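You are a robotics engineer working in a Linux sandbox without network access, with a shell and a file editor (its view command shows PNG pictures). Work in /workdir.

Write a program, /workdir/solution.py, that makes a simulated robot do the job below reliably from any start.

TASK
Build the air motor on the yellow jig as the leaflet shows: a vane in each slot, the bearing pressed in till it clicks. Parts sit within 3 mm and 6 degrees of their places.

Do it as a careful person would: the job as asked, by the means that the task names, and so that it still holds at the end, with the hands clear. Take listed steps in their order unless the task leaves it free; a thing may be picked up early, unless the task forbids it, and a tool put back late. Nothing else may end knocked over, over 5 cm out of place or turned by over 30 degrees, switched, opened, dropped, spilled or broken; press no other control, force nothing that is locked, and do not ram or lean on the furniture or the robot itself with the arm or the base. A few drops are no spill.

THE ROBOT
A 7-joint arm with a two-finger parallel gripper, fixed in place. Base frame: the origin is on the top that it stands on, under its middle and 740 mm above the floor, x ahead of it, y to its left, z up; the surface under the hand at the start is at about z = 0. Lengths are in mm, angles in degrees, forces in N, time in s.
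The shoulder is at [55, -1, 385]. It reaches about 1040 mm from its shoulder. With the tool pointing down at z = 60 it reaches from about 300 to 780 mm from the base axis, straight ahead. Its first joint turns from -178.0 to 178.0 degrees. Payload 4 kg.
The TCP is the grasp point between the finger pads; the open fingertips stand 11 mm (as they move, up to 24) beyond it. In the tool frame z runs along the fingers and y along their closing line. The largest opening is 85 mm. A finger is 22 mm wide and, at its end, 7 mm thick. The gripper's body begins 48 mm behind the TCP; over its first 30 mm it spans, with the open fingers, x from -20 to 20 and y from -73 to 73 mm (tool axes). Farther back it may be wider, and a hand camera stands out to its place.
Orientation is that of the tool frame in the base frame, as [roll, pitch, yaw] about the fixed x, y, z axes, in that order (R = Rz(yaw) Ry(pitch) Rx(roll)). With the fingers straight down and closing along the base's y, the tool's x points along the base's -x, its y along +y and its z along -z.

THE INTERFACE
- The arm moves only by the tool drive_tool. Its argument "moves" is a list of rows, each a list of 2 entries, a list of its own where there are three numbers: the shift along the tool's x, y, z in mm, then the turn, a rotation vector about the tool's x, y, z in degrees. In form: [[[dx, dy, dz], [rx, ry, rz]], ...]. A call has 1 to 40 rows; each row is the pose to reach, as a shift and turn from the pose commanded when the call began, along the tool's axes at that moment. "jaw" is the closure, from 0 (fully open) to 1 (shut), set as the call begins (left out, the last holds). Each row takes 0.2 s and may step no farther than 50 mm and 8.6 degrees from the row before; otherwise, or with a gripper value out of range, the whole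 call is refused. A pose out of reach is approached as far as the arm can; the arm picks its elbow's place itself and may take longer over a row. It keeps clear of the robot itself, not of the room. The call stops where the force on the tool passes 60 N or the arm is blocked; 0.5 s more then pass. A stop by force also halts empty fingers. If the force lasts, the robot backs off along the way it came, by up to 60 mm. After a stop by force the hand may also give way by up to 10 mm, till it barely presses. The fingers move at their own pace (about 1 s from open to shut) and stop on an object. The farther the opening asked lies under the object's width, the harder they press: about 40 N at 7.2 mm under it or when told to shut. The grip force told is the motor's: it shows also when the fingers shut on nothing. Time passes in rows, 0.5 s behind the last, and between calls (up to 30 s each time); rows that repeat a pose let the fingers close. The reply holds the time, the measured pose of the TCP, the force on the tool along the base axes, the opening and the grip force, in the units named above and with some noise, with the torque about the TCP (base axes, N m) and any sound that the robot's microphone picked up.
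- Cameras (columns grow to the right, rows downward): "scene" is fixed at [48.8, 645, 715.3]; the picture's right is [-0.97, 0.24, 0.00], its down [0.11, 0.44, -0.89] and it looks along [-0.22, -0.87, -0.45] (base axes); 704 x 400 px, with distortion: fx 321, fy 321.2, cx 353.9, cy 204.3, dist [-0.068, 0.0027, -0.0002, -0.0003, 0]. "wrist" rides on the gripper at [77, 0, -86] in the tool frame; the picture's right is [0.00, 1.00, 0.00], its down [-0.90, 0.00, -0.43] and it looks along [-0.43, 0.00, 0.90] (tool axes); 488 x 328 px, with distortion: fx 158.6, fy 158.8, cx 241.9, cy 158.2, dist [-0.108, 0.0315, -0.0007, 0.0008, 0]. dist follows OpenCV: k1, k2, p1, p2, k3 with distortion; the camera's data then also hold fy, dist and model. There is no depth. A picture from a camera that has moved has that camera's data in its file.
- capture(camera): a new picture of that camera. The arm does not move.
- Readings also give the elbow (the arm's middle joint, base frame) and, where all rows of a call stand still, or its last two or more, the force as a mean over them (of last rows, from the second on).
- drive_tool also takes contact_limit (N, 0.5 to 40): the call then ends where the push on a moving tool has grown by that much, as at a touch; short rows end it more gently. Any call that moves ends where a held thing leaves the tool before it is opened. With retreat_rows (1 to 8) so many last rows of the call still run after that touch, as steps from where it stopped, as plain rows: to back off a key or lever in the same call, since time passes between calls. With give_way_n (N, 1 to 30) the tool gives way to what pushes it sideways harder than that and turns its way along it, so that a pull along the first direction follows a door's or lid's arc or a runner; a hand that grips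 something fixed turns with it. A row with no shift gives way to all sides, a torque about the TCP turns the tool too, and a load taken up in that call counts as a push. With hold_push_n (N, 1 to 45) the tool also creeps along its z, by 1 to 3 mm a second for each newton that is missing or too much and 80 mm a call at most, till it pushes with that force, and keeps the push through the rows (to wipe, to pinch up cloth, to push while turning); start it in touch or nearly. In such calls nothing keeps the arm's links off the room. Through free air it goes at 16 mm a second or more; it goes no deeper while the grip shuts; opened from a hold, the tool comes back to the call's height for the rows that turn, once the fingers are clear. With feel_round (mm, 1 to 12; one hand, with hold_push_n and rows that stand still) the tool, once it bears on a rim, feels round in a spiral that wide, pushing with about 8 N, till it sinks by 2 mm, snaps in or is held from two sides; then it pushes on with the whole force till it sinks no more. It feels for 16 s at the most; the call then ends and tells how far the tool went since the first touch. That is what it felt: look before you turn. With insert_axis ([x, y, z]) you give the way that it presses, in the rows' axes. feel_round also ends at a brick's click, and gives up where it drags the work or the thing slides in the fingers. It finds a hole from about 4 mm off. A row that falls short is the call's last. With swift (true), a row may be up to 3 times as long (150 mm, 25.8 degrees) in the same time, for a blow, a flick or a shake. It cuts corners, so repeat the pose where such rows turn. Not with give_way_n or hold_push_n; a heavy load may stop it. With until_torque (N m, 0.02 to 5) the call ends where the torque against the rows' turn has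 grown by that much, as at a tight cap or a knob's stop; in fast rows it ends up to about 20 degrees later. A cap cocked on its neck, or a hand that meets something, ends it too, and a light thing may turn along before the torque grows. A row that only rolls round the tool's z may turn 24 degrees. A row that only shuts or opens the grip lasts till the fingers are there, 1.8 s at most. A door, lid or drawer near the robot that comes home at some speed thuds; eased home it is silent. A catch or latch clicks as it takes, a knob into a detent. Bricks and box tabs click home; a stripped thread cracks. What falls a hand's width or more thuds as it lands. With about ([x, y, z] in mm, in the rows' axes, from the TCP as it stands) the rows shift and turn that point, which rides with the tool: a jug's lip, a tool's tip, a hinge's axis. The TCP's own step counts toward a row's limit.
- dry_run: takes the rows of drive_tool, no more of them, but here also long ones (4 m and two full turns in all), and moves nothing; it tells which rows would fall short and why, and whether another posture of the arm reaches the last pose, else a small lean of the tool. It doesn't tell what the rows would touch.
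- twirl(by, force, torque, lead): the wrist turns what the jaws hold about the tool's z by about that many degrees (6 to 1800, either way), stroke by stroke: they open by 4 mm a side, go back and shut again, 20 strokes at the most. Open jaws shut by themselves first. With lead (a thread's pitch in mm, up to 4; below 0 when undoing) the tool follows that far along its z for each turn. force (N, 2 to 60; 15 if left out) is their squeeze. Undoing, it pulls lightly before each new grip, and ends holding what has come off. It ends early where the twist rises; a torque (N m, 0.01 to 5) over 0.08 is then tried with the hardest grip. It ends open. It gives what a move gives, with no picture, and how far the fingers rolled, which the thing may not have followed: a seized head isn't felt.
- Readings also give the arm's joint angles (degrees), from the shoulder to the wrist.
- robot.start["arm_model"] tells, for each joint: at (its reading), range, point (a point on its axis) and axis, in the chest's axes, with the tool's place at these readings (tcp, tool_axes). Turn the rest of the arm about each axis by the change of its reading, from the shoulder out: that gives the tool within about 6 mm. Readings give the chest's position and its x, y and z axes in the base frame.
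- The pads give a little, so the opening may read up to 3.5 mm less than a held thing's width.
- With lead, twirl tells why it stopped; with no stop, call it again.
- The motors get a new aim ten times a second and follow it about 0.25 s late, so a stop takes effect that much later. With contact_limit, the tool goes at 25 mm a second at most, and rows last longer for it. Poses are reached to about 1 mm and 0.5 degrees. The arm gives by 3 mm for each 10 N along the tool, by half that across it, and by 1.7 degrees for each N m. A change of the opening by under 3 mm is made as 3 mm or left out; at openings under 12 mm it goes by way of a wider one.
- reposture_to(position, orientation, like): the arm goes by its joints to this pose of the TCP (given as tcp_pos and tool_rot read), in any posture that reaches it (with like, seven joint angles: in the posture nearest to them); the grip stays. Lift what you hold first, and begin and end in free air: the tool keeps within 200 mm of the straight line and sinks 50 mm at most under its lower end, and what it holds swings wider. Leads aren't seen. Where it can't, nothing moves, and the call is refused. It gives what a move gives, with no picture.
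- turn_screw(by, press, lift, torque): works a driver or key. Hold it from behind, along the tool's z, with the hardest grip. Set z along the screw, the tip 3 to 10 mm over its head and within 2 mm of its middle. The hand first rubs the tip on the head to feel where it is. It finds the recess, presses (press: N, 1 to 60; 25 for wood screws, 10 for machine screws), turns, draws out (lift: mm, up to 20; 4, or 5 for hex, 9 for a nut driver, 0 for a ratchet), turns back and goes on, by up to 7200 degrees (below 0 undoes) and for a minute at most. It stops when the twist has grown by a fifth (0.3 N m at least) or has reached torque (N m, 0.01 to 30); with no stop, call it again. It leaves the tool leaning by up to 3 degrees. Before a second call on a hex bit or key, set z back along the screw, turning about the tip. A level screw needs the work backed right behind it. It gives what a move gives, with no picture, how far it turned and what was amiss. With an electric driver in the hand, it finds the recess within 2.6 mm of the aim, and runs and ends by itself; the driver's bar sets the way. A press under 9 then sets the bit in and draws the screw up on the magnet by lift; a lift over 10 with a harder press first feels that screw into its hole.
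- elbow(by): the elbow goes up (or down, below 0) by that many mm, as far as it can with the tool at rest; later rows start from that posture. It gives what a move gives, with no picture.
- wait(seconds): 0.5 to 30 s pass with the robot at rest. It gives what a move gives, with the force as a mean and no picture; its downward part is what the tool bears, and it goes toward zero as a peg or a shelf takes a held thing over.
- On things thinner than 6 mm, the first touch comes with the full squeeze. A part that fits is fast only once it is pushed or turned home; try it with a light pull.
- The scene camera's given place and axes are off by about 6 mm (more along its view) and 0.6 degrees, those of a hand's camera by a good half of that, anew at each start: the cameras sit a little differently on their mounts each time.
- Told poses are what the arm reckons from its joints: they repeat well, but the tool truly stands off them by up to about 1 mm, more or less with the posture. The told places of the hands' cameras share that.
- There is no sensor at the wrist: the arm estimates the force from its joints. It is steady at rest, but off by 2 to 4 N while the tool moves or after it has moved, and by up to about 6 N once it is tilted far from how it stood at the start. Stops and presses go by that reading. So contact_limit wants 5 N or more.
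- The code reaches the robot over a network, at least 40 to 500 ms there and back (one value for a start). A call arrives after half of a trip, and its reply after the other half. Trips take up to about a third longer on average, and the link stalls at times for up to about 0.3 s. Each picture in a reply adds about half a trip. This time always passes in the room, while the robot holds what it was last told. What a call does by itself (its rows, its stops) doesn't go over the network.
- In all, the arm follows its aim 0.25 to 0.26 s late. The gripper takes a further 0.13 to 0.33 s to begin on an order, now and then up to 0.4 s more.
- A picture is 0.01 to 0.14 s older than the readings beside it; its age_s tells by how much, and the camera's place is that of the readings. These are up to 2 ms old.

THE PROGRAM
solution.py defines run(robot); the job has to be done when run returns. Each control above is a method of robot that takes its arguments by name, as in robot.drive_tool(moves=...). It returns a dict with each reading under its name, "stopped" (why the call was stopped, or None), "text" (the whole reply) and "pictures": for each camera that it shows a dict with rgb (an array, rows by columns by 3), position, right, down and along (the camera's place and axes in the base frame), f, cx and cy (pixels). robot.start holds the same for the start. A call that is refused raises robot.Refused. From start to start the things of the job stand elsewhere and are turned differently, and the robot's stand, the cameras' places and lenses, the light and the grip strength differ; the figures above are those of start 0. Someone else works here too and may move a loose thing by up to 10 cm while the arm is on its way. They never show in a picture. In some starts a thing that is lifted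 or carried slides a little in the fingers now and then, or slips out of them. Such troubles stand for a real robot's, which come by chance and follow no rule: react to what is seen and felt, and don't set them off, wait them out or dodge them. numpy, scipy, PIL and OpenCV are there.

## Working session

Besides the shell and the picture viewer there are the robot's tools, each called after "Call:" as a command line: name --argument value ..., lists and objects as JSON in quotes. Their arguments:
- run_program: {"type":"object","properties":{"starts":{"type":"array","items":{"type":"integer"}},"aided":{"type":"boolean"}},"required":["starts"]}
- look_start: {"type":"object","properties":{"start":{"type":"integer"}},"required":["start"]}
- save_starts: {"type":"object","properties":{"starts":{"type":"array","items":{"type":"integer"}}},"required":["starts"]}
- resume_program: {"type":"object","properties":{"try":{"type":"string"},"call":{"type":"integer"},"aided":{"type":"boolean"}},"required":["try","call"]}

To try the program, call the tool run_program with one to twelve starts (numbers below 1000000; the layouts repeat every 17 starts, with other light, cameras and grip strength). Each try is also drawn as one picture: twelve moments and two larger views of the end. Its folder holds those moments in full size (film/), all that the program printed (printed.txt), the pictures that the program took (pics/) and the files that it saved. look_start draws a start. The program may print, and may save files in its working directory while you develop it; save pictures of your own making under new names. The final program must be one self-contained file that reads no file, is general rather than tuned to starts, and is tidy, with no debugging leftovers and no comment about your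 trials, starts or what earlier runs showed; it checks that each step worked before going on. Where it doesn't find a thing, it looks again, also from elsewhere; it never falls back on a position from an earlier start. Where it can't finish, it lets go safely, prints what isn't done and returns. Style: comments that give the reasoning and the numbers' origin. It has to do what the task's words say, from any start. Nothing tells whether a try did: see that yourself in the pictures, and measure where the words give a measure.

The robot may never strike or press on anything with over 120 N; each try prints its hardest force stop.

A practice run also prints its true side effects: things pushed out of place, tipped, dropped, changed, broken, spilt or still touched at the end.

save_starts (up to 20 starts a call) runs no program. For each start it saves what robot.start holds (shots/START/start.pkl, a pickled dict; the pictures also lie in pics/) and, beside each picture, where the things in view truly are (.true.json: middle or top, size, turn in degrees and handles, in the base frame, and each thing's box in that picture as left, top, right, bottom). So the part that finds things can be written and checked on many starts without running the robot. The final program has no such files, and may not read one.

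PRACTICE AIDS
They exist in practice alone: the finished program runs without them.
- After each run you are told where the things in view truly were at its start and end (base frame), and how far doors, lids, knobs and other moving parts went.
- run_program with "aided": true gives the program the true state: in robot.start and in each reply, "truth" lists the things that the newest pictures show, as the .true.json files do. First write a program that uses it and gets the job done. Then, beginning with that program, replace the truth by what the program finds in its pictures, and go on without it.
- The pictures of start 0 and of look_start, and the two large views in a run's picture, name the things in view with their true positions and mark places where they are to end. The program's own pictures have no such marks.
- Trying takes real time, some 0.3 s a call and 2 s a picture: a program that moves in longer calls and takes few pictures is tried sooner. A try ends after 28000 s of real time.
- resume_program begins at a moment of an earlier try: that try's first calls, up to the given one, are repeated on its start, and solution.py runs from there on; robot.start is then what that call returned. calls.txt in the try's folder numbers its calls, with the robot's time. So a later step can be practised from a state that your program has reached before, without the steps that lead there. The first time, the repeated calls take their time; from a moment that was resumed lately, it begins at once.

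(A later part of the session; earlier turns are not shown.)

View /workdir/dev/ov_w.png

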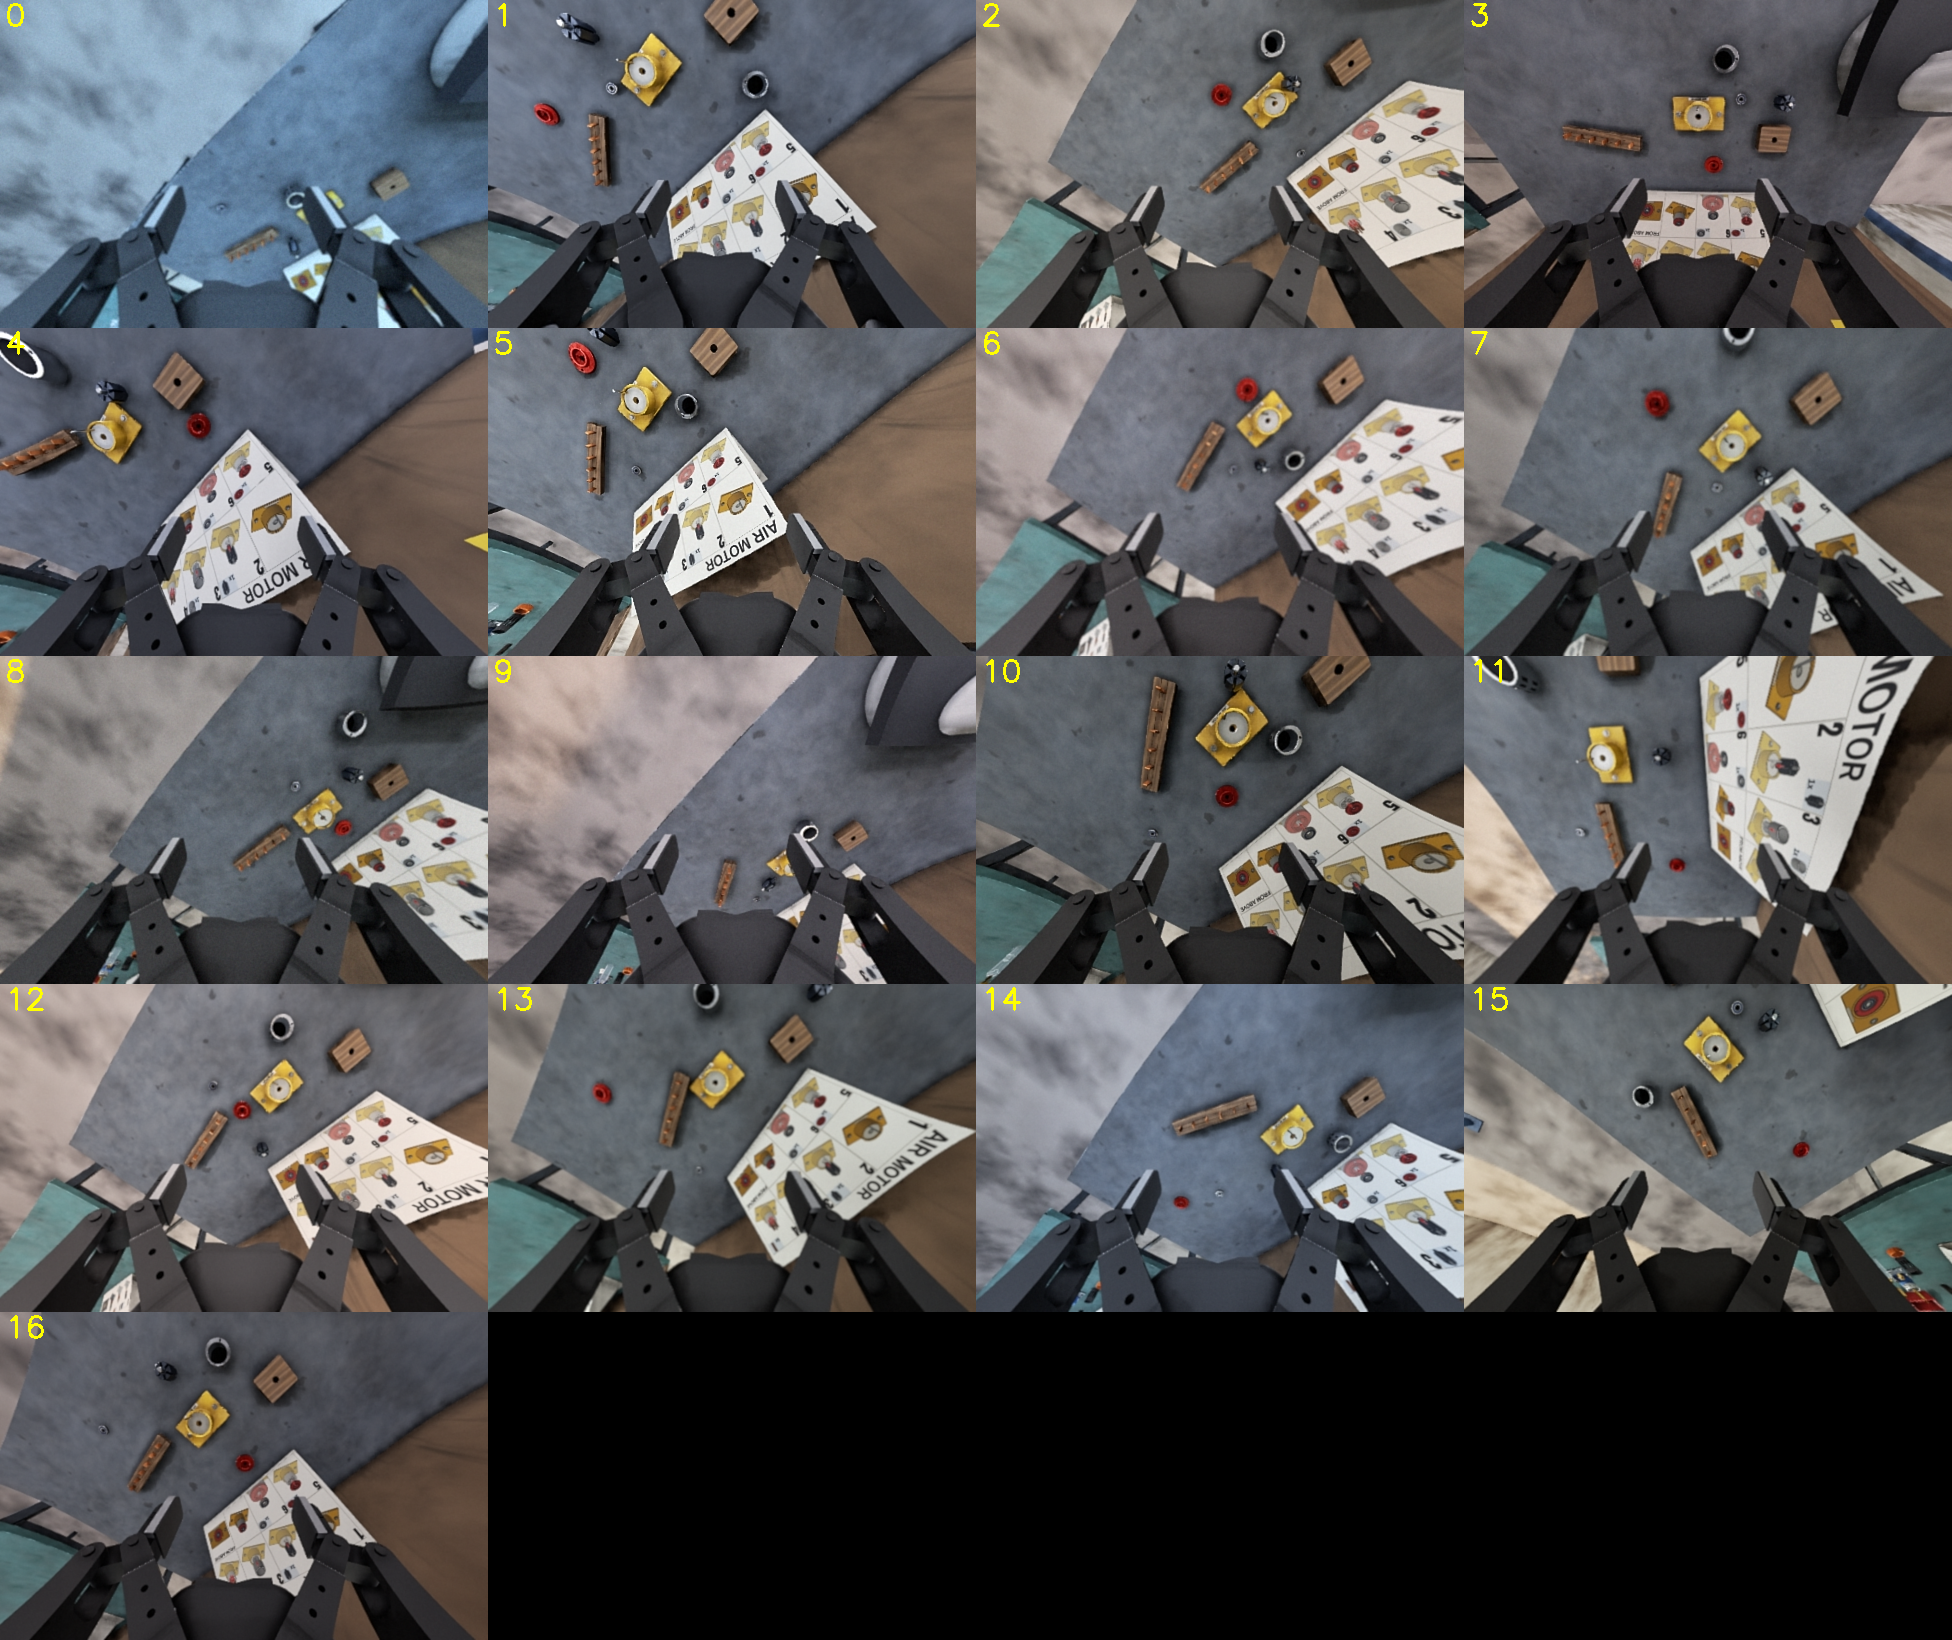

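View /workdir/dev/ov_s.png

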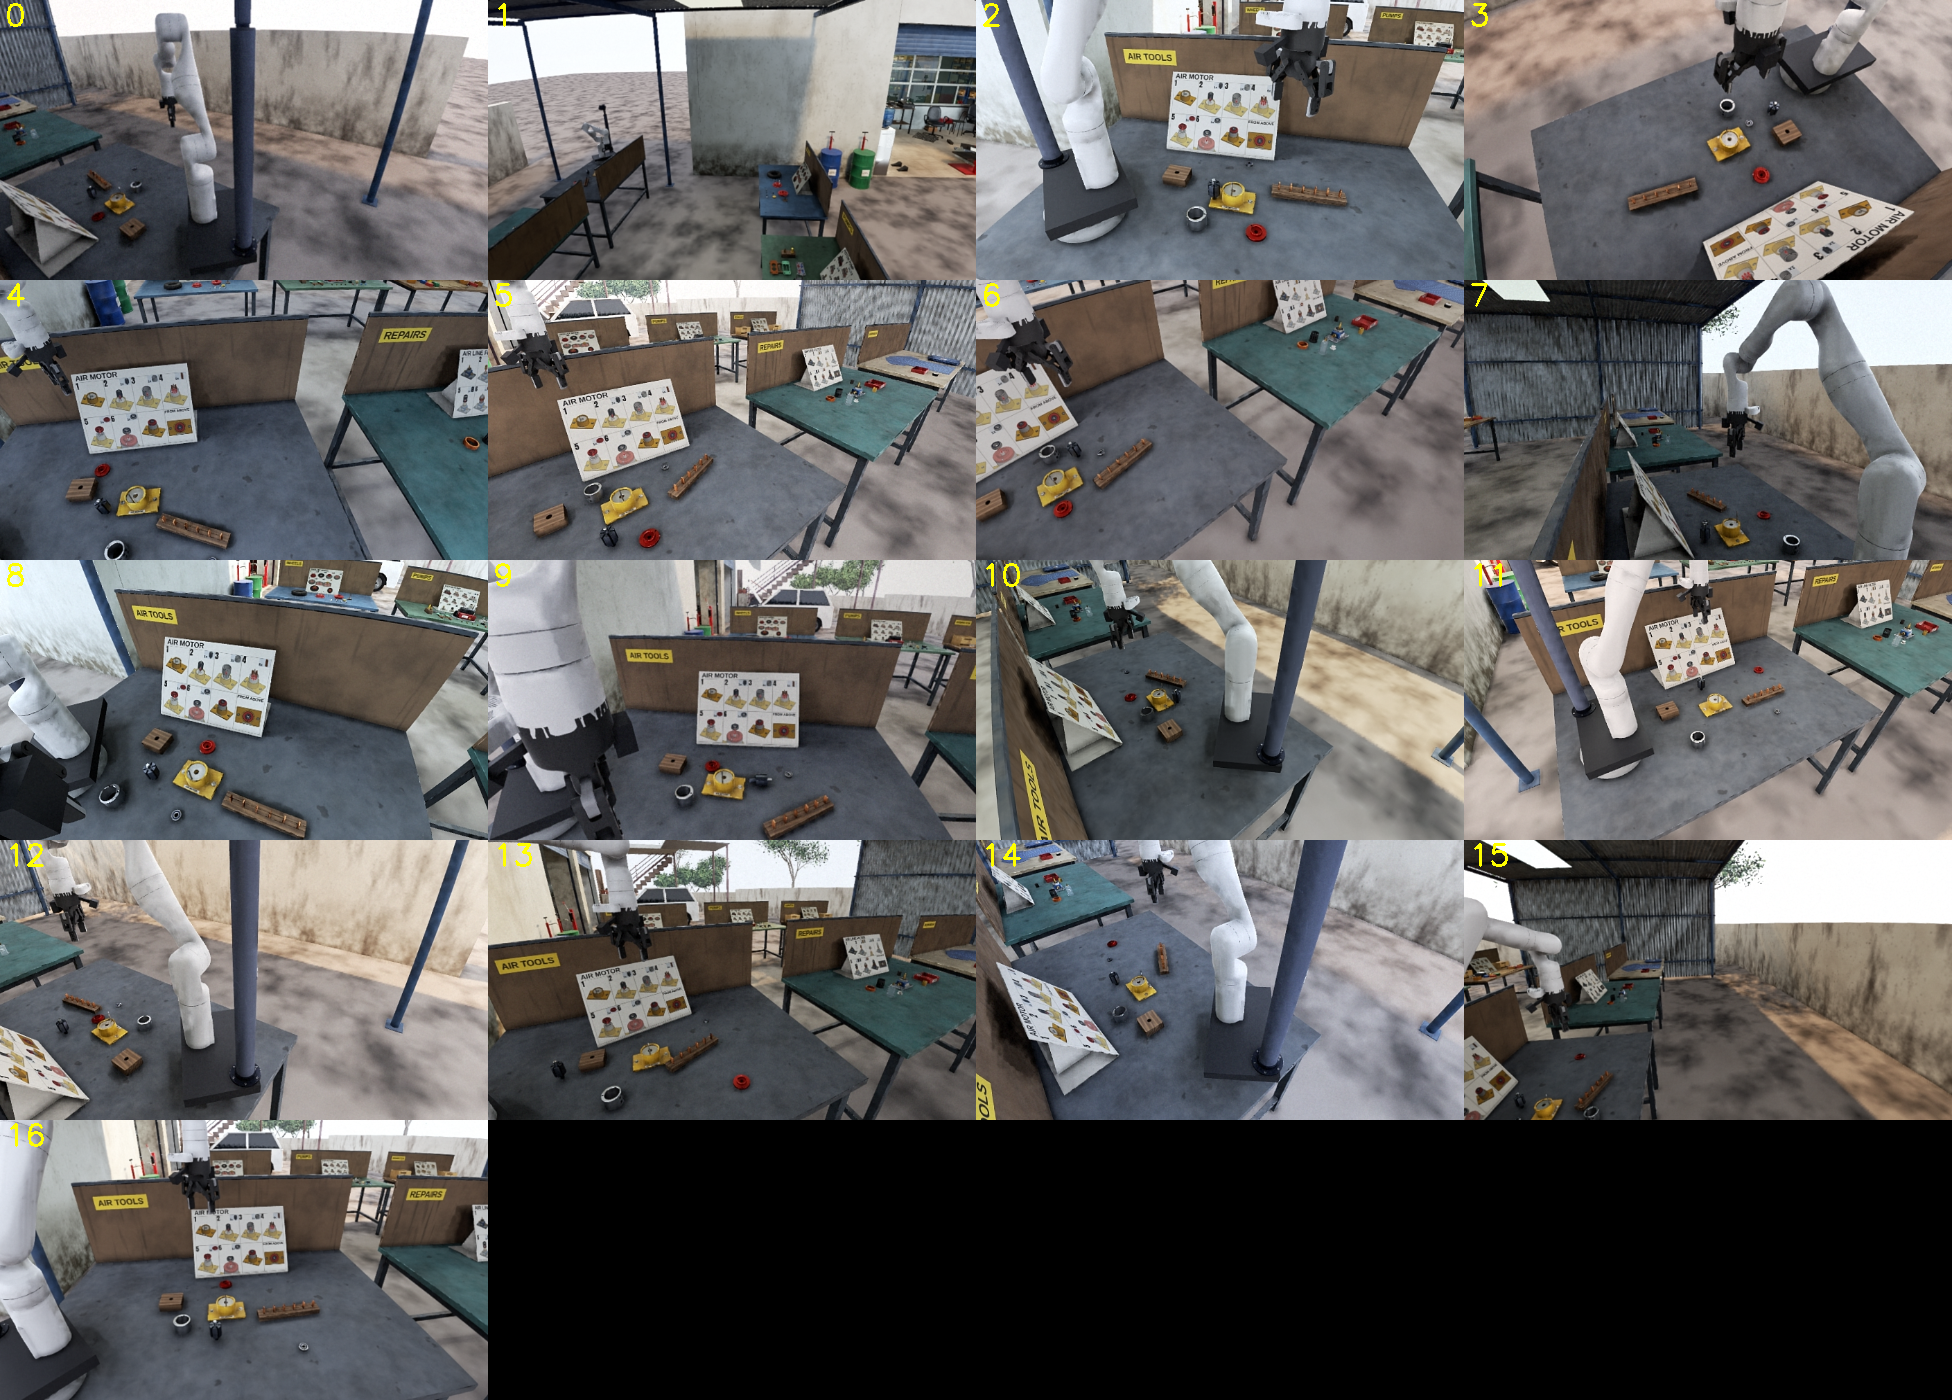

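```bash
cd /workdir && cat > dev/lib0.py <<'E'
import numpy as np, cv2, pickle, json
from scipy.spatial.transform import Rotation as Rot
def rpy(r): return Rot.from_euler('xyz', r, degrees=True).as_matrix()
def Rz(a): return Rot.from_euler('z', a, degrees=True).as_matrix()
def Ry(a): return Rot.from_euler('y', a, degrees=True).as_matrix()
def Rx(a): return Rot.from_euler('x', a, degrees=True).as_matrix()
DOWN = np.diag([-1., 1., -1.])
def down(h): return Rz(h) @ DOWN   # camera looks toward heading h
CAMP = np.array([77., 0, -86]); CAMR = np.array([[0,1.,0],[-.9023,0,-.431],[-.431,0,.9023]])
class A:
    def __init__(s, robot):
        s.r = robot; s.take(robot.start); s.n = 0; s.log=[]
    def take(s, o):
        s.o = o; s.p = np.array(o['tcp_pos'], float); s.R = rpy(o['tool_rot']); return o
    def rows(s, p, R, step=40, turn=8):
        d = s.R.T @ (np.array(p, float) - s.p); w = Rot.from_matrix(s.R.T @ R).as_rotvec(degrees=True)
        n = max(1, int(np.ceil(max(np.linalg.norm(d)/step, np.linalg.norm(w)/turn))))
        return [[list(map(float,d*k/n)), list(map(float,w*k/n))] for k in range(1, n+1)]
    def go(s, p, R=None, step=40, **kw):
        R = s.R if R is None else R
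        rows = s.rows(p, R, step)
        while len(rows) > 40:
            s.take(s.r.drive_tool(moves=rows[:40], **kw)); rows = s.rows(p, R, step)
        o = s.take(s.r.drive_tool(moves=rows, **kw))
        print('go', np.round(p,1), '->', o['tcp_pos'], o['tool_rot'], o['wrist_force'], o['gripper_width'], o['stopped'], list(o.get('pictures',{})))
        return o
    def jaw(s, j, n=1):
        o = s.take(s.r.drive_tool(moves=[[[0,0,0],[0,0,0]]]*n, jaw=j)); print('jaw', j, o['gripper_width'], o['grasp_force'], o['clock']); return o
    def snap(s, name, cam='wrist'):
        o = s.r.capture(camera=cam)
        pickle.dump(o, open(f'snap_{name}.pkl','wb')); return o
    def campose(s, cpos, look, heading):
        look = np.array(look,float); look/=np.linalg.norm(look)
        right = np.cross(look, [np.cos(np.radians(heading)), np.sin(np.radians(heading)), 0]) if abs(look[2])>.9 else np.cross([0,0,1.],look)
        right/=np.linalg.norm(right); dn = np.cross(look,right)
        C = np.array([right,dn,look]); R = C.T @ CAMR
        u,_,v=np.linalg.svd(R); R=u@v
        return np.array(cpos)-R@CAMP, R
E
cat dev/lib0.py > solution.py; cat >> solution.py <<'E'
def run(robot):
    a = A(robot)
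    print(robot.start.get('truth'))
    # leaflet of start 1: centre 755,3 ; faces -135 deg
    n = np.array([np.cos(np.radians(45)), np.sin(np.radians(45)), 0]); t = np.array([n[1], -n[0], 0])
    c = np.array([755, 3, 133.])
    a.go([520,-120,330], down(45))
    o=a.snap('L0'); print(o['text']); print(o.keys())
    for i,(side,z,dist) in enumerate([(0,290,230),(-105,300,150),(0,300,150),(105,300,150),(105,230,200),(0,230,200),(-105,230,200)]):
        look = n*np.cos(np.radians(38)) - np.array([0,0,1])*np.sin(np.radians(38))
        cp = c - n*dist + t*side; cp[2]=z
        p,R = a.campose(cp, look, 45)
        a.go(p,R); a.snap(f'L{i+1}')
    a.go([500,-130,250], down(0))
    J=np.array([465,-178,0.])
    a.go(J+[0,0,130], down(0)); a.snap('J0')
    a.go(J+[40,0,110], down(0)); a.snap('J1')
    a.go(J+[0,0,110], down(60)); a.snap('J2')
    a.go(J+[0,0,110], down(-60)); a.snap('J3')
    a.go([381,-291,110], down(-60)); a.snap('R0')
    a.go([381+20,-291-35,110], down(-60)); a.snap('R1')
    a.go([483,-285,110], down(-60))
    a.go([483,-285,40], down(-60)); a.snap('B0')
    a.go([483,-285,110], down(-60))
    a.go([542,-484,80], down(-60))
    a.go([542,-484,40], down(-60)); a.snap('E0')
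    a.go([542,-484,100], down(-60))
    a.go([634,-364,70], down(-17)); a.snap('V0')
    a.go([634,-364,70], down(-70)); a.snap('V1')
    a.go([500,-130,200], down(0))
    a.go([483,52,120], down(0))
    a.go([483,52,60], down(0)); a.snap('C0')
    a.go([483,52,120], down(0))
    a.go([354,0,80], down(0)); a.snap('K0')
E
```

```text
(no output)
```

Call:
run_program --starts '[1]' --aided true

```text
start 1: the program ran to its end; ended at 40 s after 48 calls; force stops 0; side effects: none; picture: runs/003_start1/film.png
truly, at the start (base frame, mm): slotted rotor middle [381.0, -291.0, 38.0], turned -26.0 degrees; motor cylinder middle [483.0, 52.0, 19.0], turned -14.0 degrees; fibre vane middle [565.0, -343.0, 25.0], turned 73.0 degrees; fibre vane middle [599.0, -354.0, 25.0], turned 73.0 degrees; fibre vane middle [634.0, -364.0, 25.0], turned 73.0 degrees; fibre vane middle [668.0, -374.0, 25.0], turned 73.0 degrees; fibre vane middle [703.0, -384.0, 25.0], turned 73.0 degrees; fibre vane middle [737.0, -395.0, 25.0], turned 73.0 degrees; end plate middle [542.0, -484.0, 8.0], turned 125.0 degrees; rotor bearing middle [483.0, -285.0, 4.0], turned -175.0 degrees; leaflet middle [755.0, 3.0, 133.0], turned -45.0 degrees; rotor block middle [354.0, 0.0, 15.0], turned -45.0 degrees
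truly, at the end (base frame, mm): slotted rotor middle [381.0, -291.0, 38.0], turned -26.0 degrees; motor cylinder middle [483.0, 52.0, 19.0], turned -14.0 degrees; fibre vane middle [565.0, -343.0, 25.0], turned 73.0 degrees; end plate middle [542.0, -484.0, 8.0], turned 125.0 degrees; rotor bearing middle [483.0, -285.0, 4.0], turned -175.0 degrees; rotor block middle [354.0, 0.0, 15.0], turned -45.0 degrees; leaflet middle [755.0, 3.0, 133.0], turned -45.0 degrees
.4] [-179.9, 26.4, -135.1] [-0.7, -0.4, -1.0] 85.3 None []
go [724.8 -27.2 257.3] -> [657.5, 39.5, 257.3] [180.0, 26.6, -135.1] [-1.3, 1.4, -1.6] 85.3 None []
go [ 799.  -101.5  257.3] -> [658.3, 38.9, 257.7] [-179.9, 26.6, -135.1] [-1.2, 1.2, -1.9] 85.3 None []
go [ 763.7 -136.8  187.3] -> [658.8, 37.8, 257.2] [-179.9, 26.6, -135.1] [-0.6, 0.9, -2.2] 85.3 None []
go [689.4 -62.6 187.3] -> [659.1, 35.9, 255.7] [-179.9, 26.5, -135.1] [-1.0, 1.2, -1.5] 85.3 None []
go [615.2  11.7 187.3] -> [614.0, 12.0, 187.5] [-179.9, 26.7, -135.1] [-0.6, 1.5, -0.3] 85.3 None []
go [ 500 -130  250] -> [501.0, -129.7, 251.1] [179.9, -0.1, 179.9] [-0.5, 0.5, 0.0] 85.3 None []
go [ 465. -178.  130.] -> [464.2, -178.2, 129.5] [-179.8, -0.1, 179.9] [1.1, -0.7, 0.5] 85.3 None []
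go [ 505. -178.  110.] -> [505.2, -178.4, 110.4] [-179.8, -0.3, 179.9] [0.2, 0.3, -1.1] 85.3 None []
go [ 465. -178.  110.] -> [481.0, -177.7, 109.9] [179.9, 0.3, -144.6] [0.0, 0.2, -1.7] 85.3 None []
go [ 465. -178.  110.] -> [464.9, -178.5, 110.1] [-179.8, 0.4, 120.2] [-0.3, 0.3, -0.4] 85.3 None []
go [ 381 -291  110] -> [381.0, -291.0, 110.1] [179.8, -0.1, 119.8] [0.9, -0.3, -0.7] 85.3 None []
go [ 401 -326  110] -> [401.6, -325.7, 110.0] [179.9, -0.2, 120.3] [-0.5, 0.2, 0.2] 85.3 None []
go [ 483 -285  110] -> [482.9, -285.1, 109.0] [-179.5, 0.0, 120.1] [0.7, 0.7, -0.2] 85.3 None []
go [ 483 -285   40] -> [483.6, -285.7, 40.3] [179.8, 0.2, 119.7] [1.6, 0.5, 0.4] 85.3 None []
go [ 483 -285  110] -> [482.8, -284.1, 110.7] [179.8, 0.1, 120.2] [-0.1, 0.5, -1.6] 85.3 None []
go [ 542 -484   80] -> [541.8, -484.9, 79.1] [-179.9, -0.3, 119.8] [0.3, 0.8, -0.1] 85.3 None []
go [ 542 -484   40] -> [541.4, -483.4, 40.2] [-179.9, 0.1, 120.2] [0.3, -0.7, -1.2] 85.3 None []
go [ 542 -484  100] -> [542.5, -484.2, 100.3] [-179.9, 0.1, 120.2] [-0.4, 0.3, -1.2] 85.3 None []
go [ 634 -364   70] -> [634.3, -365.0, 69.9] [-179.9, -0.2, 162.5] [-0.4, 0.8, -0.4] 85.3 None []
go [ 634 -364   70] -> [634.1, -363.7, 70.6] [179.7, 0.1, 110.1] [0.5, -0.3, -0.1] 85.3 None []
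go [ 500 -130  200] -> [499.0, -130.0, 199.9] [-179.8, 0.1, -179.6] [0.8, 0.0, -0.6] 85.3 None []
go [483  52 120] -> [484.0, 52.8, 120.6] [-179.9, 0.1, 179.8] [0.0, -0.1, 0.1] 85.3 None []
go [483  52  60] -> [482.9, 52.1, 60.0] [179.7, -0.1, -179.9] [0.7, 0.2, 1.1] 85.3 None []
go [483  52 120] -> [483.7, 51.7, 120.8] [179.7, 0.0, -179.9] [0.5, 0.3, 0.3] 85.3 None []
go [354   0  80] -> [353.1, 0.4, 79.8] [-179.8, -0.1, 179.6] [3.4, 0.5, 0.3] 85.3 None []
```

```bash
cd /workdir && ls runs/003_start1 runs/003_start1/* | head -80; head -c 5000 runs/003_start1/printed.txt; head -30 runs/003_start1/calls.txt
```

```text
runs/003_start1/calls.txt
runs/003_start1/film.png
runs/003_start1/printed.txt
runs/003_start1/snap_B0.pkl
runs/003_start1/snap_C0.pkl
runs/003_start1/snap_E0.pkl
runs/003_start1/snap_J0.pkl
runs/003_start1/snap_J1.pkl
runs/003_start1/snap_J2.pkl
runs/003_start1/snap_J3.pkl
runs/003_start1/snap_K0.pkl
runs/003_start1/snap_L0.pkl
runs/003_start1/snap_L1.pkl
runs/003_start1/snap_L2.pkl
runs/003_start1/snap_L3.pkl
runs/003_start1/snap_L4.pkl
runs/003_start1/snap_L5.pkl
runs/003_start1/snap_L6.pkl
runs/003_start1/snap_L7.pkl
runs/003_start1/snap_R0.pkl
runs/003_start1/snap_R1.pkl
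runs/003_start1/snap_V0.pkl
runs/003_start1/snap_V1.pkl
runs/003_start1/solution.py

runs/003_start1:
calls.txt
film
film.png
pics
printed.txt
snap_B0.pkl
snap_C0.pkl
snap_E0.pkl
snap_J0.pkl
snap_J1.pkl
snap_J2.pkl
snap_J3.pkl
snap_K0.pkl
snap_L0.pkl
snap_L1.pkl
snap_L2.pkl
snap_L3.pkl
snap_L4.pkl
snap_L5.pkl
snap_L6.pkl
snap_L7.pkl
snap_R0.pkl
snap_R1.pkl
snap_V0.pkl
snap_V1.pkl
solution.py

runs/003_start1/film:
00_0s.png
01_6s.png
02_6s.png
03_11s.png
04_19s.png
05_19s.png
06_25s.png
07_25s.png
08_30s.png
09_36s.png
10_36s.png
11_40s.png

runs/003_start1/pics:
000_scene.json
000_scene.png
000_wrist.json
000_wrist.png
002_wrist.json
002_wrist.png
004_wrist.json
004_wrist.png
006_wrist.json
006_wrist.png
009_wrist.json
009_wrist.png
[{'name': 'slotted rotor', 'centre': [381.0, -291.0, 38.0], 'size': [36.0, 36.0, 76.0], 'yaw': -26.0, 'tilt': 0, 'foot_top_z': [0.0, 76.0]}, {'name': 'motor cylinder', 'centre': [483.0, 52.0, 19.0], 'size': [54.0, 54.0, 38.0], 'yaw': -14.0, 'tilt': 0, 'foot_top_z': [0.0, 38.0]}, {'name': 'fibre vane', 'centre': [565.0, -343.0, 25.0], 'size': [10.0, 3.0, 38.0], 'yaw': 73.0, 'tilt': 0, 'foot_top_z': [6.0, 44.0]}, {'name': 'fibre vane', 'centre': [599.0, -354.0, 25.0], 'size': [10.0, 3.0, 38.0], 'yaw': 73.0, 'tilt': 0, 'foot_top_z': [6.0, 44.0]}, {'name': 'fibre vane', 'centre': [634.0, -364.0, 25.0], 'size': [10.0, 3.0, 38.0], 'yaw': 73.0, 'tilt': 0, 'foot_top_z': [6.0, 44.0]}, {'name': 'fibre vane', 'centre': [668.0, -374.0, 25.0], 'size': [10.0, 3.0, 38.0], 'yaw': 73.0, 'tilt': 0, 'foot_top_z': [6.0, 44.0]}, {'name': 'fibre vane', 'centre': [703.0, -384.0, 25.0], 'size': [10.0, 3.0, 38.0], 'yaw': 73.0, 'tilt': 0, 'foot_top_z': [6.0, 44.0]}, {'name': 'fibre vane', 'centre': [737.0, -395.0, 25.0], 'size': [10.0, 3.0, 38.0], 'yaw': 73.0, 'tilt':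 0, 'foot_top_z': [6.0, 44.0]}, {'name': 'end plate', 'centre': [542.0, -484.0, 8.0], 'size': [54.0, 54.0, 15.0], 'yaw': 125.0, 'tilt': 0, 'foot_top_z': [0.0, 15.0]}, {'name': 'rotor bearing', 'centre': [483.0, -285.0, 4.0], 'size': [26.0, 26.0, 8.0], 'yaw': -175.0, 'tilt': 0, 'foot_top_z': [0.0, 8.0]}, {'name': 'leaflet', 'centre': [755.0, 3.0, 133.0], 'size': [420.0, 193.0, 265.0], 'yaw': -45.0, 'tilt': 0, 'foot_top_z': [0.0, 265.0]}, {'name': 'rotor block', 'centre': [354.0, 0.0, 15.0], 'size': [80.0, 70.0, 29.0], 'yaw': -45.0, 'tilt': 0, 'foot_top_z': [0.0, 29.0]}]
go [ 520 -120  330] -> [521.2, -109.9, 327.3] [180.0, 0.0, -139.0] [-0.4, 0.2, -0.1] 85.3 None []
taken
dict_keys(['stopped', 'text', 'taken', 'truth', 'pictures'])
go [668.2 -83.8 247.3] -> [530.6, -106.2, 321.5] [-179.9, 1.9, -139.1] [-0.1, -0.8, -0.9] 85.3 None []
go [650.5  47.  257.3] -> [650.7, 46.4, 258.4] [-179.9, 26.4, -135.1] [-0.7, -0.4, -1.0] 85.3 None []
go [724.8 -27.2 257.3] -> [657.5, 39.5, 257.3] [180.0, 26.6, -135.1] [-1.3, 1.4, -1.6] 85.3 None []
go [ 799.  -101.5  257.3] -> [658.3, 38.9, 257.7] [-179.9, 26.6, -135.1] [-1.2, 1.2, -1.9] 85.3 None []
go [ 763.7 -136.8  187.3] -> [658.8, 37.8, 257.2] [-179.9, 26.6, -135.1] [-0.6, 0.9, -2.2] 85.3 None []
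go [689.4 -62.6 187.3] -> [659.1, 35.9, 255.7] [-179.9, 26.5, -135.1] [-1.0, 1.2, -1.5] 85.3 None []
go [615.2  11.7 187.3] -> [614.0, 12.0, 187.5] [-179.9, 26.7, -135.1] [-0.6, 1.5, -0.3] 85.3 None []
go [ 500 -130  250] -> [501.0, -129.7, 251.1] [179.9, -0.1, 179.9] [-0.5, 0.5, 0.0] 85.3 None []
go [ 465. -178.  130.] -> [464.2, -178.2, 129.5] [-179.8, -0.1, 179.9] [1.1, -0.7, 0.5] 85.3 None []
go [ 505. -178.  110.] -> [505.2, -178.4, 110.4] [-179.8, -0.3, 179.9] [0.2, 0.3, -1.1] 85.3 None []
go [ 465. -178.  110.] -> [481.0, -177.7, 109.9] [179.9, 0.3, -144.6] [0.0, 0.2, -1.7] 85.3 None []
go [ 465. -178.  110.] -> [464.9, -178.5, 110.1] [-179.8, 0.4, 120.2] [-0.3, 0.3, -0.4] 85.3 None []
go [ 381 -291  110] -> [381.0, -291.0, 110.1] [179.8, -0.1, 119.8] [0.9, -0.3, -0.7] 85.3 None []
go [ 401 -326  110] -> [401.6, -325.7, 110.0] [179.9, -0.2, 120.3] [-0.5, 0.2, 0.2] 85.3 None []
go [ 483 -285  110] -> [482.9, -285.1, 109.0] [-179.5, 0.0, 120.1] [0.7, 0.7, -0.2] 85.3 None []
go [ 483 -285   40] -> [483.6, -285.7, 40.3] [179.8, 0.2, 119.7] [1.6, 0.5, 0.4] 85.3 None []
go [ 483 -285  110] -> [482.8, -284.1, 110.7] [179.8, 0.1, 120.2] [-0.1, 0.5, -1.6] 85.3 None []
go [ 542 -484   80] -> [541.8, -484.9, 79.1] [-179.9, -0.3, 119.8] [0.3, 0.8, -0.1] 85.3 None []
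go [ 542 -484   40] -> [541.4, -483.4, 40.2] [-179.9, 0.1, 120.2] [0.3, -0.7, -1.2] 85.3 None []
go [ 542 -484  100] -> [542.5, -484.2, 100.3] [-179.9, 0.1, 120.2] [-0.4, 0.3, -1.2] 85.3 None []
go [ 634 -364   70] -> [634.3, -365.0, 69.9] [-179.9, -0.2, 162.5] [-0.4, 0.8, -0.4] 85.3 None []
go [ 634 -364   70] -> [634.1, -363.7, 70.6] [179.7, 0.1, 110.1] [0.5, -0.3, -0.1] 85.3 None []
go [ 500 -130  200] -> [499.0, -130.0, 199.9] [-179.8, 0.1, -179.6] [0.8, 0.0, -0.6] 85.3 None []
go [483  52 120] -> [484.0, 52.8, 120.6] [-179.9, 0.1, 179.8] [0.0, -0.1, 0.1] 85.3 None []
go [483  52  60] -> [482.9, 52.1, 60.0] [179.7, -0.1, -179.9] [0.7, 0.2, 1.1] 85.3 None []
go [483  52 120] -> [483.7, 51.7, 120.8] [179.7, 0.0, -179.9] [0.5, 0.3, 0.3] 85.3 None []
go [354   0  80] -> [353.1, 0.4, 79.8] [-179.8, -0.1, 179.6] [3.4, 0.5, 0.3] 85.3 None []
1 2.1 s drive_tool
2 2.2 s capture
3 3.0 s drive_tool
4 3.0 s capture
5 4.8 s drive_tool
6 4.8 s capture
7 5.6 s drive_tool
8 5.7 s capture
9 6.4 s drive_tool
10 6.5 s capture
11 7.3 s drive_tool
12 7.3 s capture
13 8.1 s drive_tool
14 8.1 s capture
15 9.3 s drive_tool
16 9.4 s capture
17 11.3 s drive_tool
18 12.7 s drive_tool
19 12.7 s capture
20 13.7 s drive_tool
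21 13.8 s capture
22 15.7 s drive_tool
23 15.7 s capture
24 18.8 s drive_tool
25 18.8 s capture
26 20.4 s drive_tool
27 20.4 s capture
28 21.4 s drive_tool
29 21.4 s capture
30 22.6 s drive_tool
```

```bash
cd /workdir && cat > dev/mont.py <<'E'
import sys,pickle,cv2,numpy as np
# usage: mont.py dir scale cols crop(x0,y0,x1,y1 or -) names...
d,sc,cols,crop=sys.argv[1],float(sys.argv[2]),int(sys.argv[3]),sys.argv[4]
L=[]
for n in sys.argv[5:]:
    if n.isdigit(): im=cv2.imread(f'{d}/pics/{int(n):03d}_wrist.png')
    else:
        o=pickle.load(open(f'{d}/snap_{n}.pkl','rb')); im=list(o['pictures'].values())[0]['rgb'][:,:,::-1]
    if crop!='-':
        x0,y0,x1,y1=map(int,crop.split(',')); im=im[y0:y1,x0:x1]
    im=cv2.resize(im,None,fx=sc,fy=sc,interpolation=cv2.INTER_CUBIC); cv2.putText(im,n,(5,22),0,.7,(0,255,255),2); L.append(im)
while len(L)%cols: L.append(np.zeros_like(L[0]))
cv2.imwrite('dev/m.png',np.vstack([np.hstack(L[i:i+cols]) for i in range(0,len(L),cols)]))
E
python3 dev/mont.py runs/003_start1 2 2 - L1 L2 L7 L0; python3 -c "
import cv2
im=cv2.imread('/workdir/dev/m.png'); cv2.imwrite('/workdir/dev/m1.png',im[::-1,::-1])"; python3 dev/mont.py runs/003_start1 3 3 140,50,350,240 J0 J1 J2 J3 R0 R1
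```

```text
(no output)
```

View /workdir/dev/m1.png

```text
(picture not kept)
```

View /workdir/dev/m.png

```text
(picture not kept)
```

```bash
cd /workdir && python3 dev/mont.py runs/003_start1 3 3 150,70,340,220 B0 E0 C0 V0 V1 K0; python3 -c "
import cv2,pickle,numpy as np
a=pickle.load(open('runs/003_start1/snap_L2.pkl','rb'))['pictures']['wrist']['rgb'][::-1,::-1,::-1]
cv2.imwrite('dev/m1.png',cv2.resize(a[115:305,175:485],None,fx=5,fy=5,interpolation=cv2.INTER_CUBIC))"
```

```text
(no output)
```

View /workdir/dev/m.png

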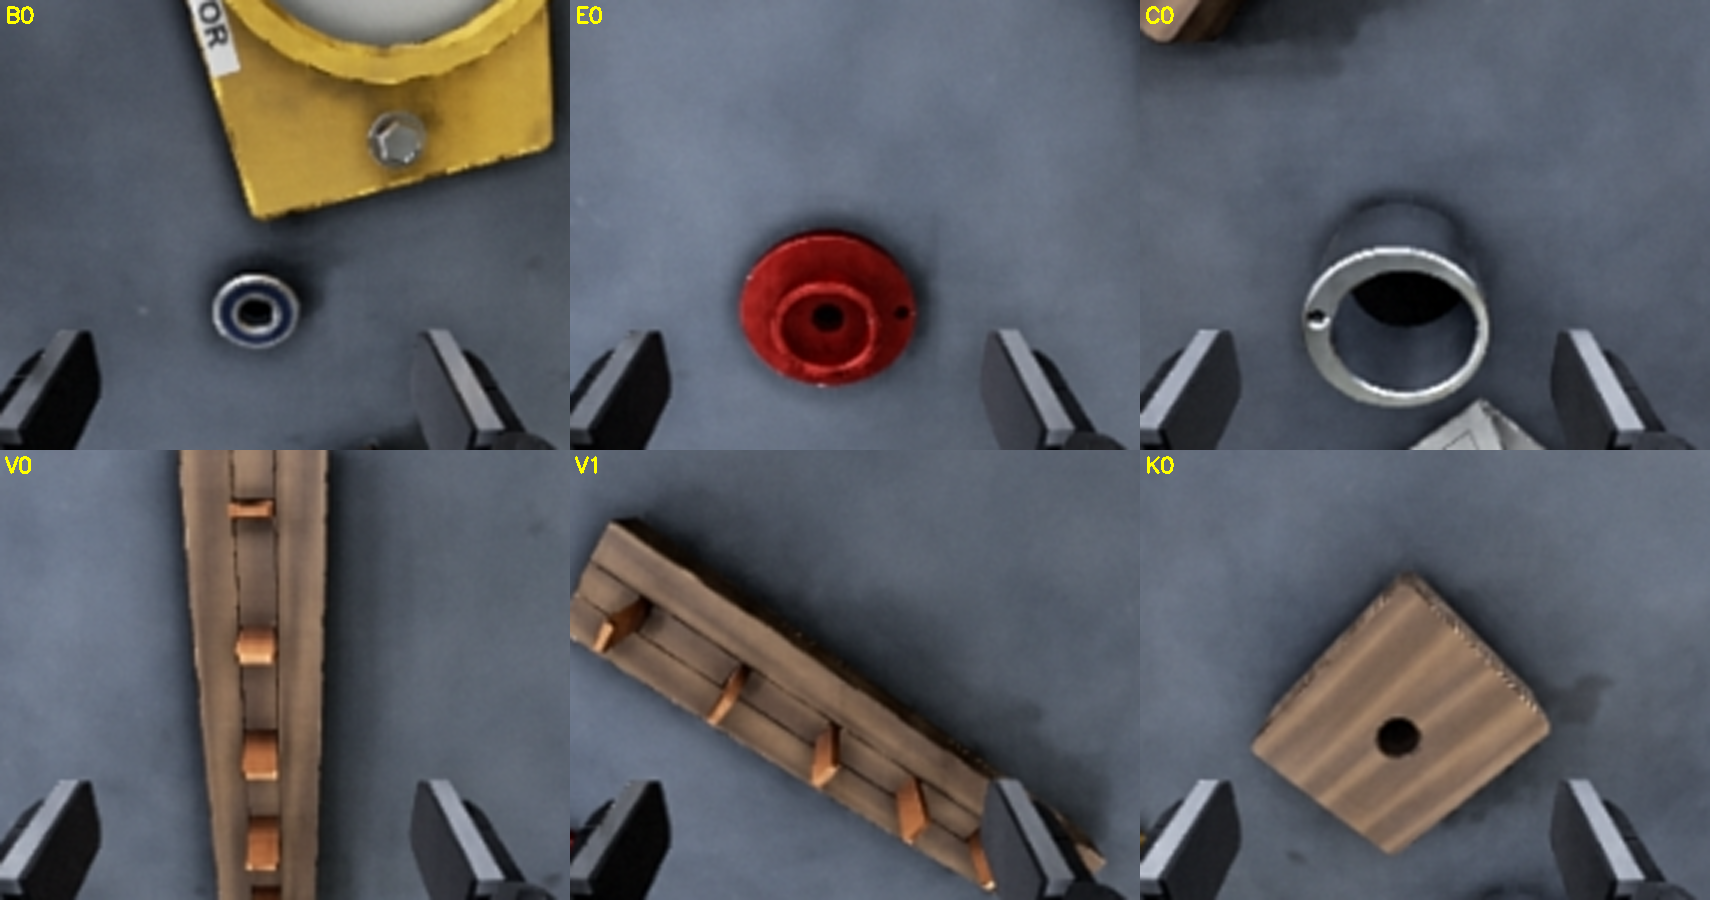

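View /workdir/dev/m1.png

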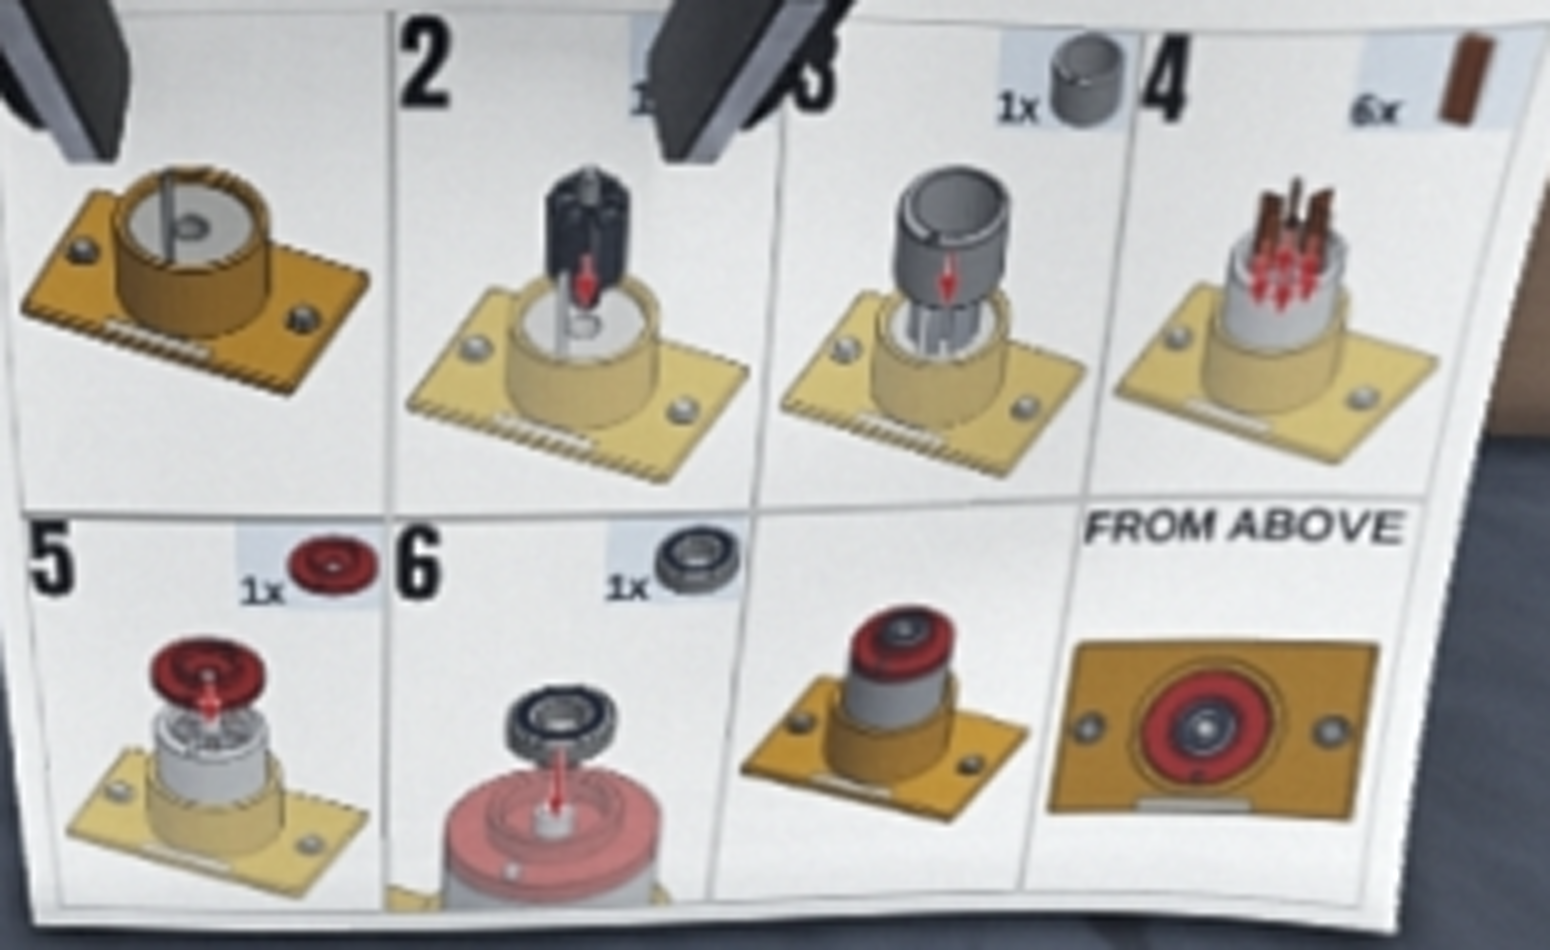

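```bash
cd /workdir && cat > dev/lib1.py <<'E'
class B(A):
    """tracks the commanded pose"""
    def __init__(s, robot):
        super().__init__(robot); s.cp=s.p.copy(); s.cR=s.R.copy(); s.V={}
    def crows(s,p,R,step=40,turn=8):
        d = s.cR.T @ (np.array(p, float) - s.cp); w = Rot.from_matrix(s.cR.T @ R).as_rotvec(degrees=True)
        n = max(1, int(np.ceil(max(np.linalg.norm(d)/step, np.linalg.norm(w)/turn))))
        return [[list(map(float,d*k/n)), list(map(float,w*k/n))] for k in range(1, n+1)]
    def cgo(s,p,R=None,step=40,hold=0,v=True,**kw):
        R=s.cR if R is None else R
        rows=s.crows(p,R,step); rows+= [rows[-1]]*hold
        o=s.take(s.r.drive_tool(moves=rows,**kw)); s.cp=np.array(p,float); s.cR=R
        if v: print('cgo',np.round(p,1),'err',np.round(s.p-s.cp,2),np.round(Rot.from_matrix(s.R@s.cR.T).as_rotvec(degrees=True),2),o['wrist_force'],o['gripper_width'],o['grasp_force'],o['joint angles'],o['clock'],o['stopped'])
        return o
    def rep(s,p,h):
        az=np.degrees(np.arctan2(p[1],p[0])); j7=(h-az-180+180)%360-180
        R=down(h)
        o=s.take(s.r.reposture_to(position=list(map(float,p)),orientation=list(map(float,Rot.from_matrix(R).as_euler('xyz',degrees=True))),like=[float(az),30,0,90,0,65,float(j7)]))
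        s.cp=np.array(p,float); s.cR=R; print('rep',o['text']); return o
    def snap(s,name):
        o=s.r.capture(camera='wrist'); o['arm']={k:v for k,v in s.o.items() if k!='pictures'}
        pickle.dump(o, open(f'snap_{name}.pkl','wb')); return o
E
cat dev/lib0.py dev/lib1.py > solution.py; cat >> solution.py <<'E'
def run(robot):
    a = B(robot)
    J=np.array([472,-176,0.])
    a.rep(J+[0,0,260],160)
    a.cgo(J+[0,0,125])
    for k in range(3): a.cgo(a.cp)
    o=robot.wait(seconds=2); print(o['text'])
    for d in ([.3,0,0],)*5+([-.3,0,0],)*5+([0,.3,0],)*4+([0,-.3,0],)*4+([0,0,-.5],)*3+([0,0,-3],)*3+([0,0,10],):
        a.cgo(a.cp+d)
    for h in (160,205,250,295,250,205,160,115,70,25):
        a.cgo(J+[0,0,112],down(h))
        if f'a{h}' not in a.V: a.snap(f'a{h}'); a.V[f'a{h}']=1
    for h in (25,115,205,295):
        u=np.array([np.cos(np.radians(h)),np.sin(np.radians(h)),0])
        a.cgo(J+[0,0,112],down(h))
        a.cgo(J+u*70+[0,0,105]); a.snap(f'b{h}')
        a.cgo(J-u*50+[0,0,105]); a.snap(f'c{h}')
    a.cgo(J+[0,0,112],down(205))
    a.cgo(J+[0,0,220],down(160)); a.snap('d160')
    print(a.o['text'])
E
```

```text
(no output)
```

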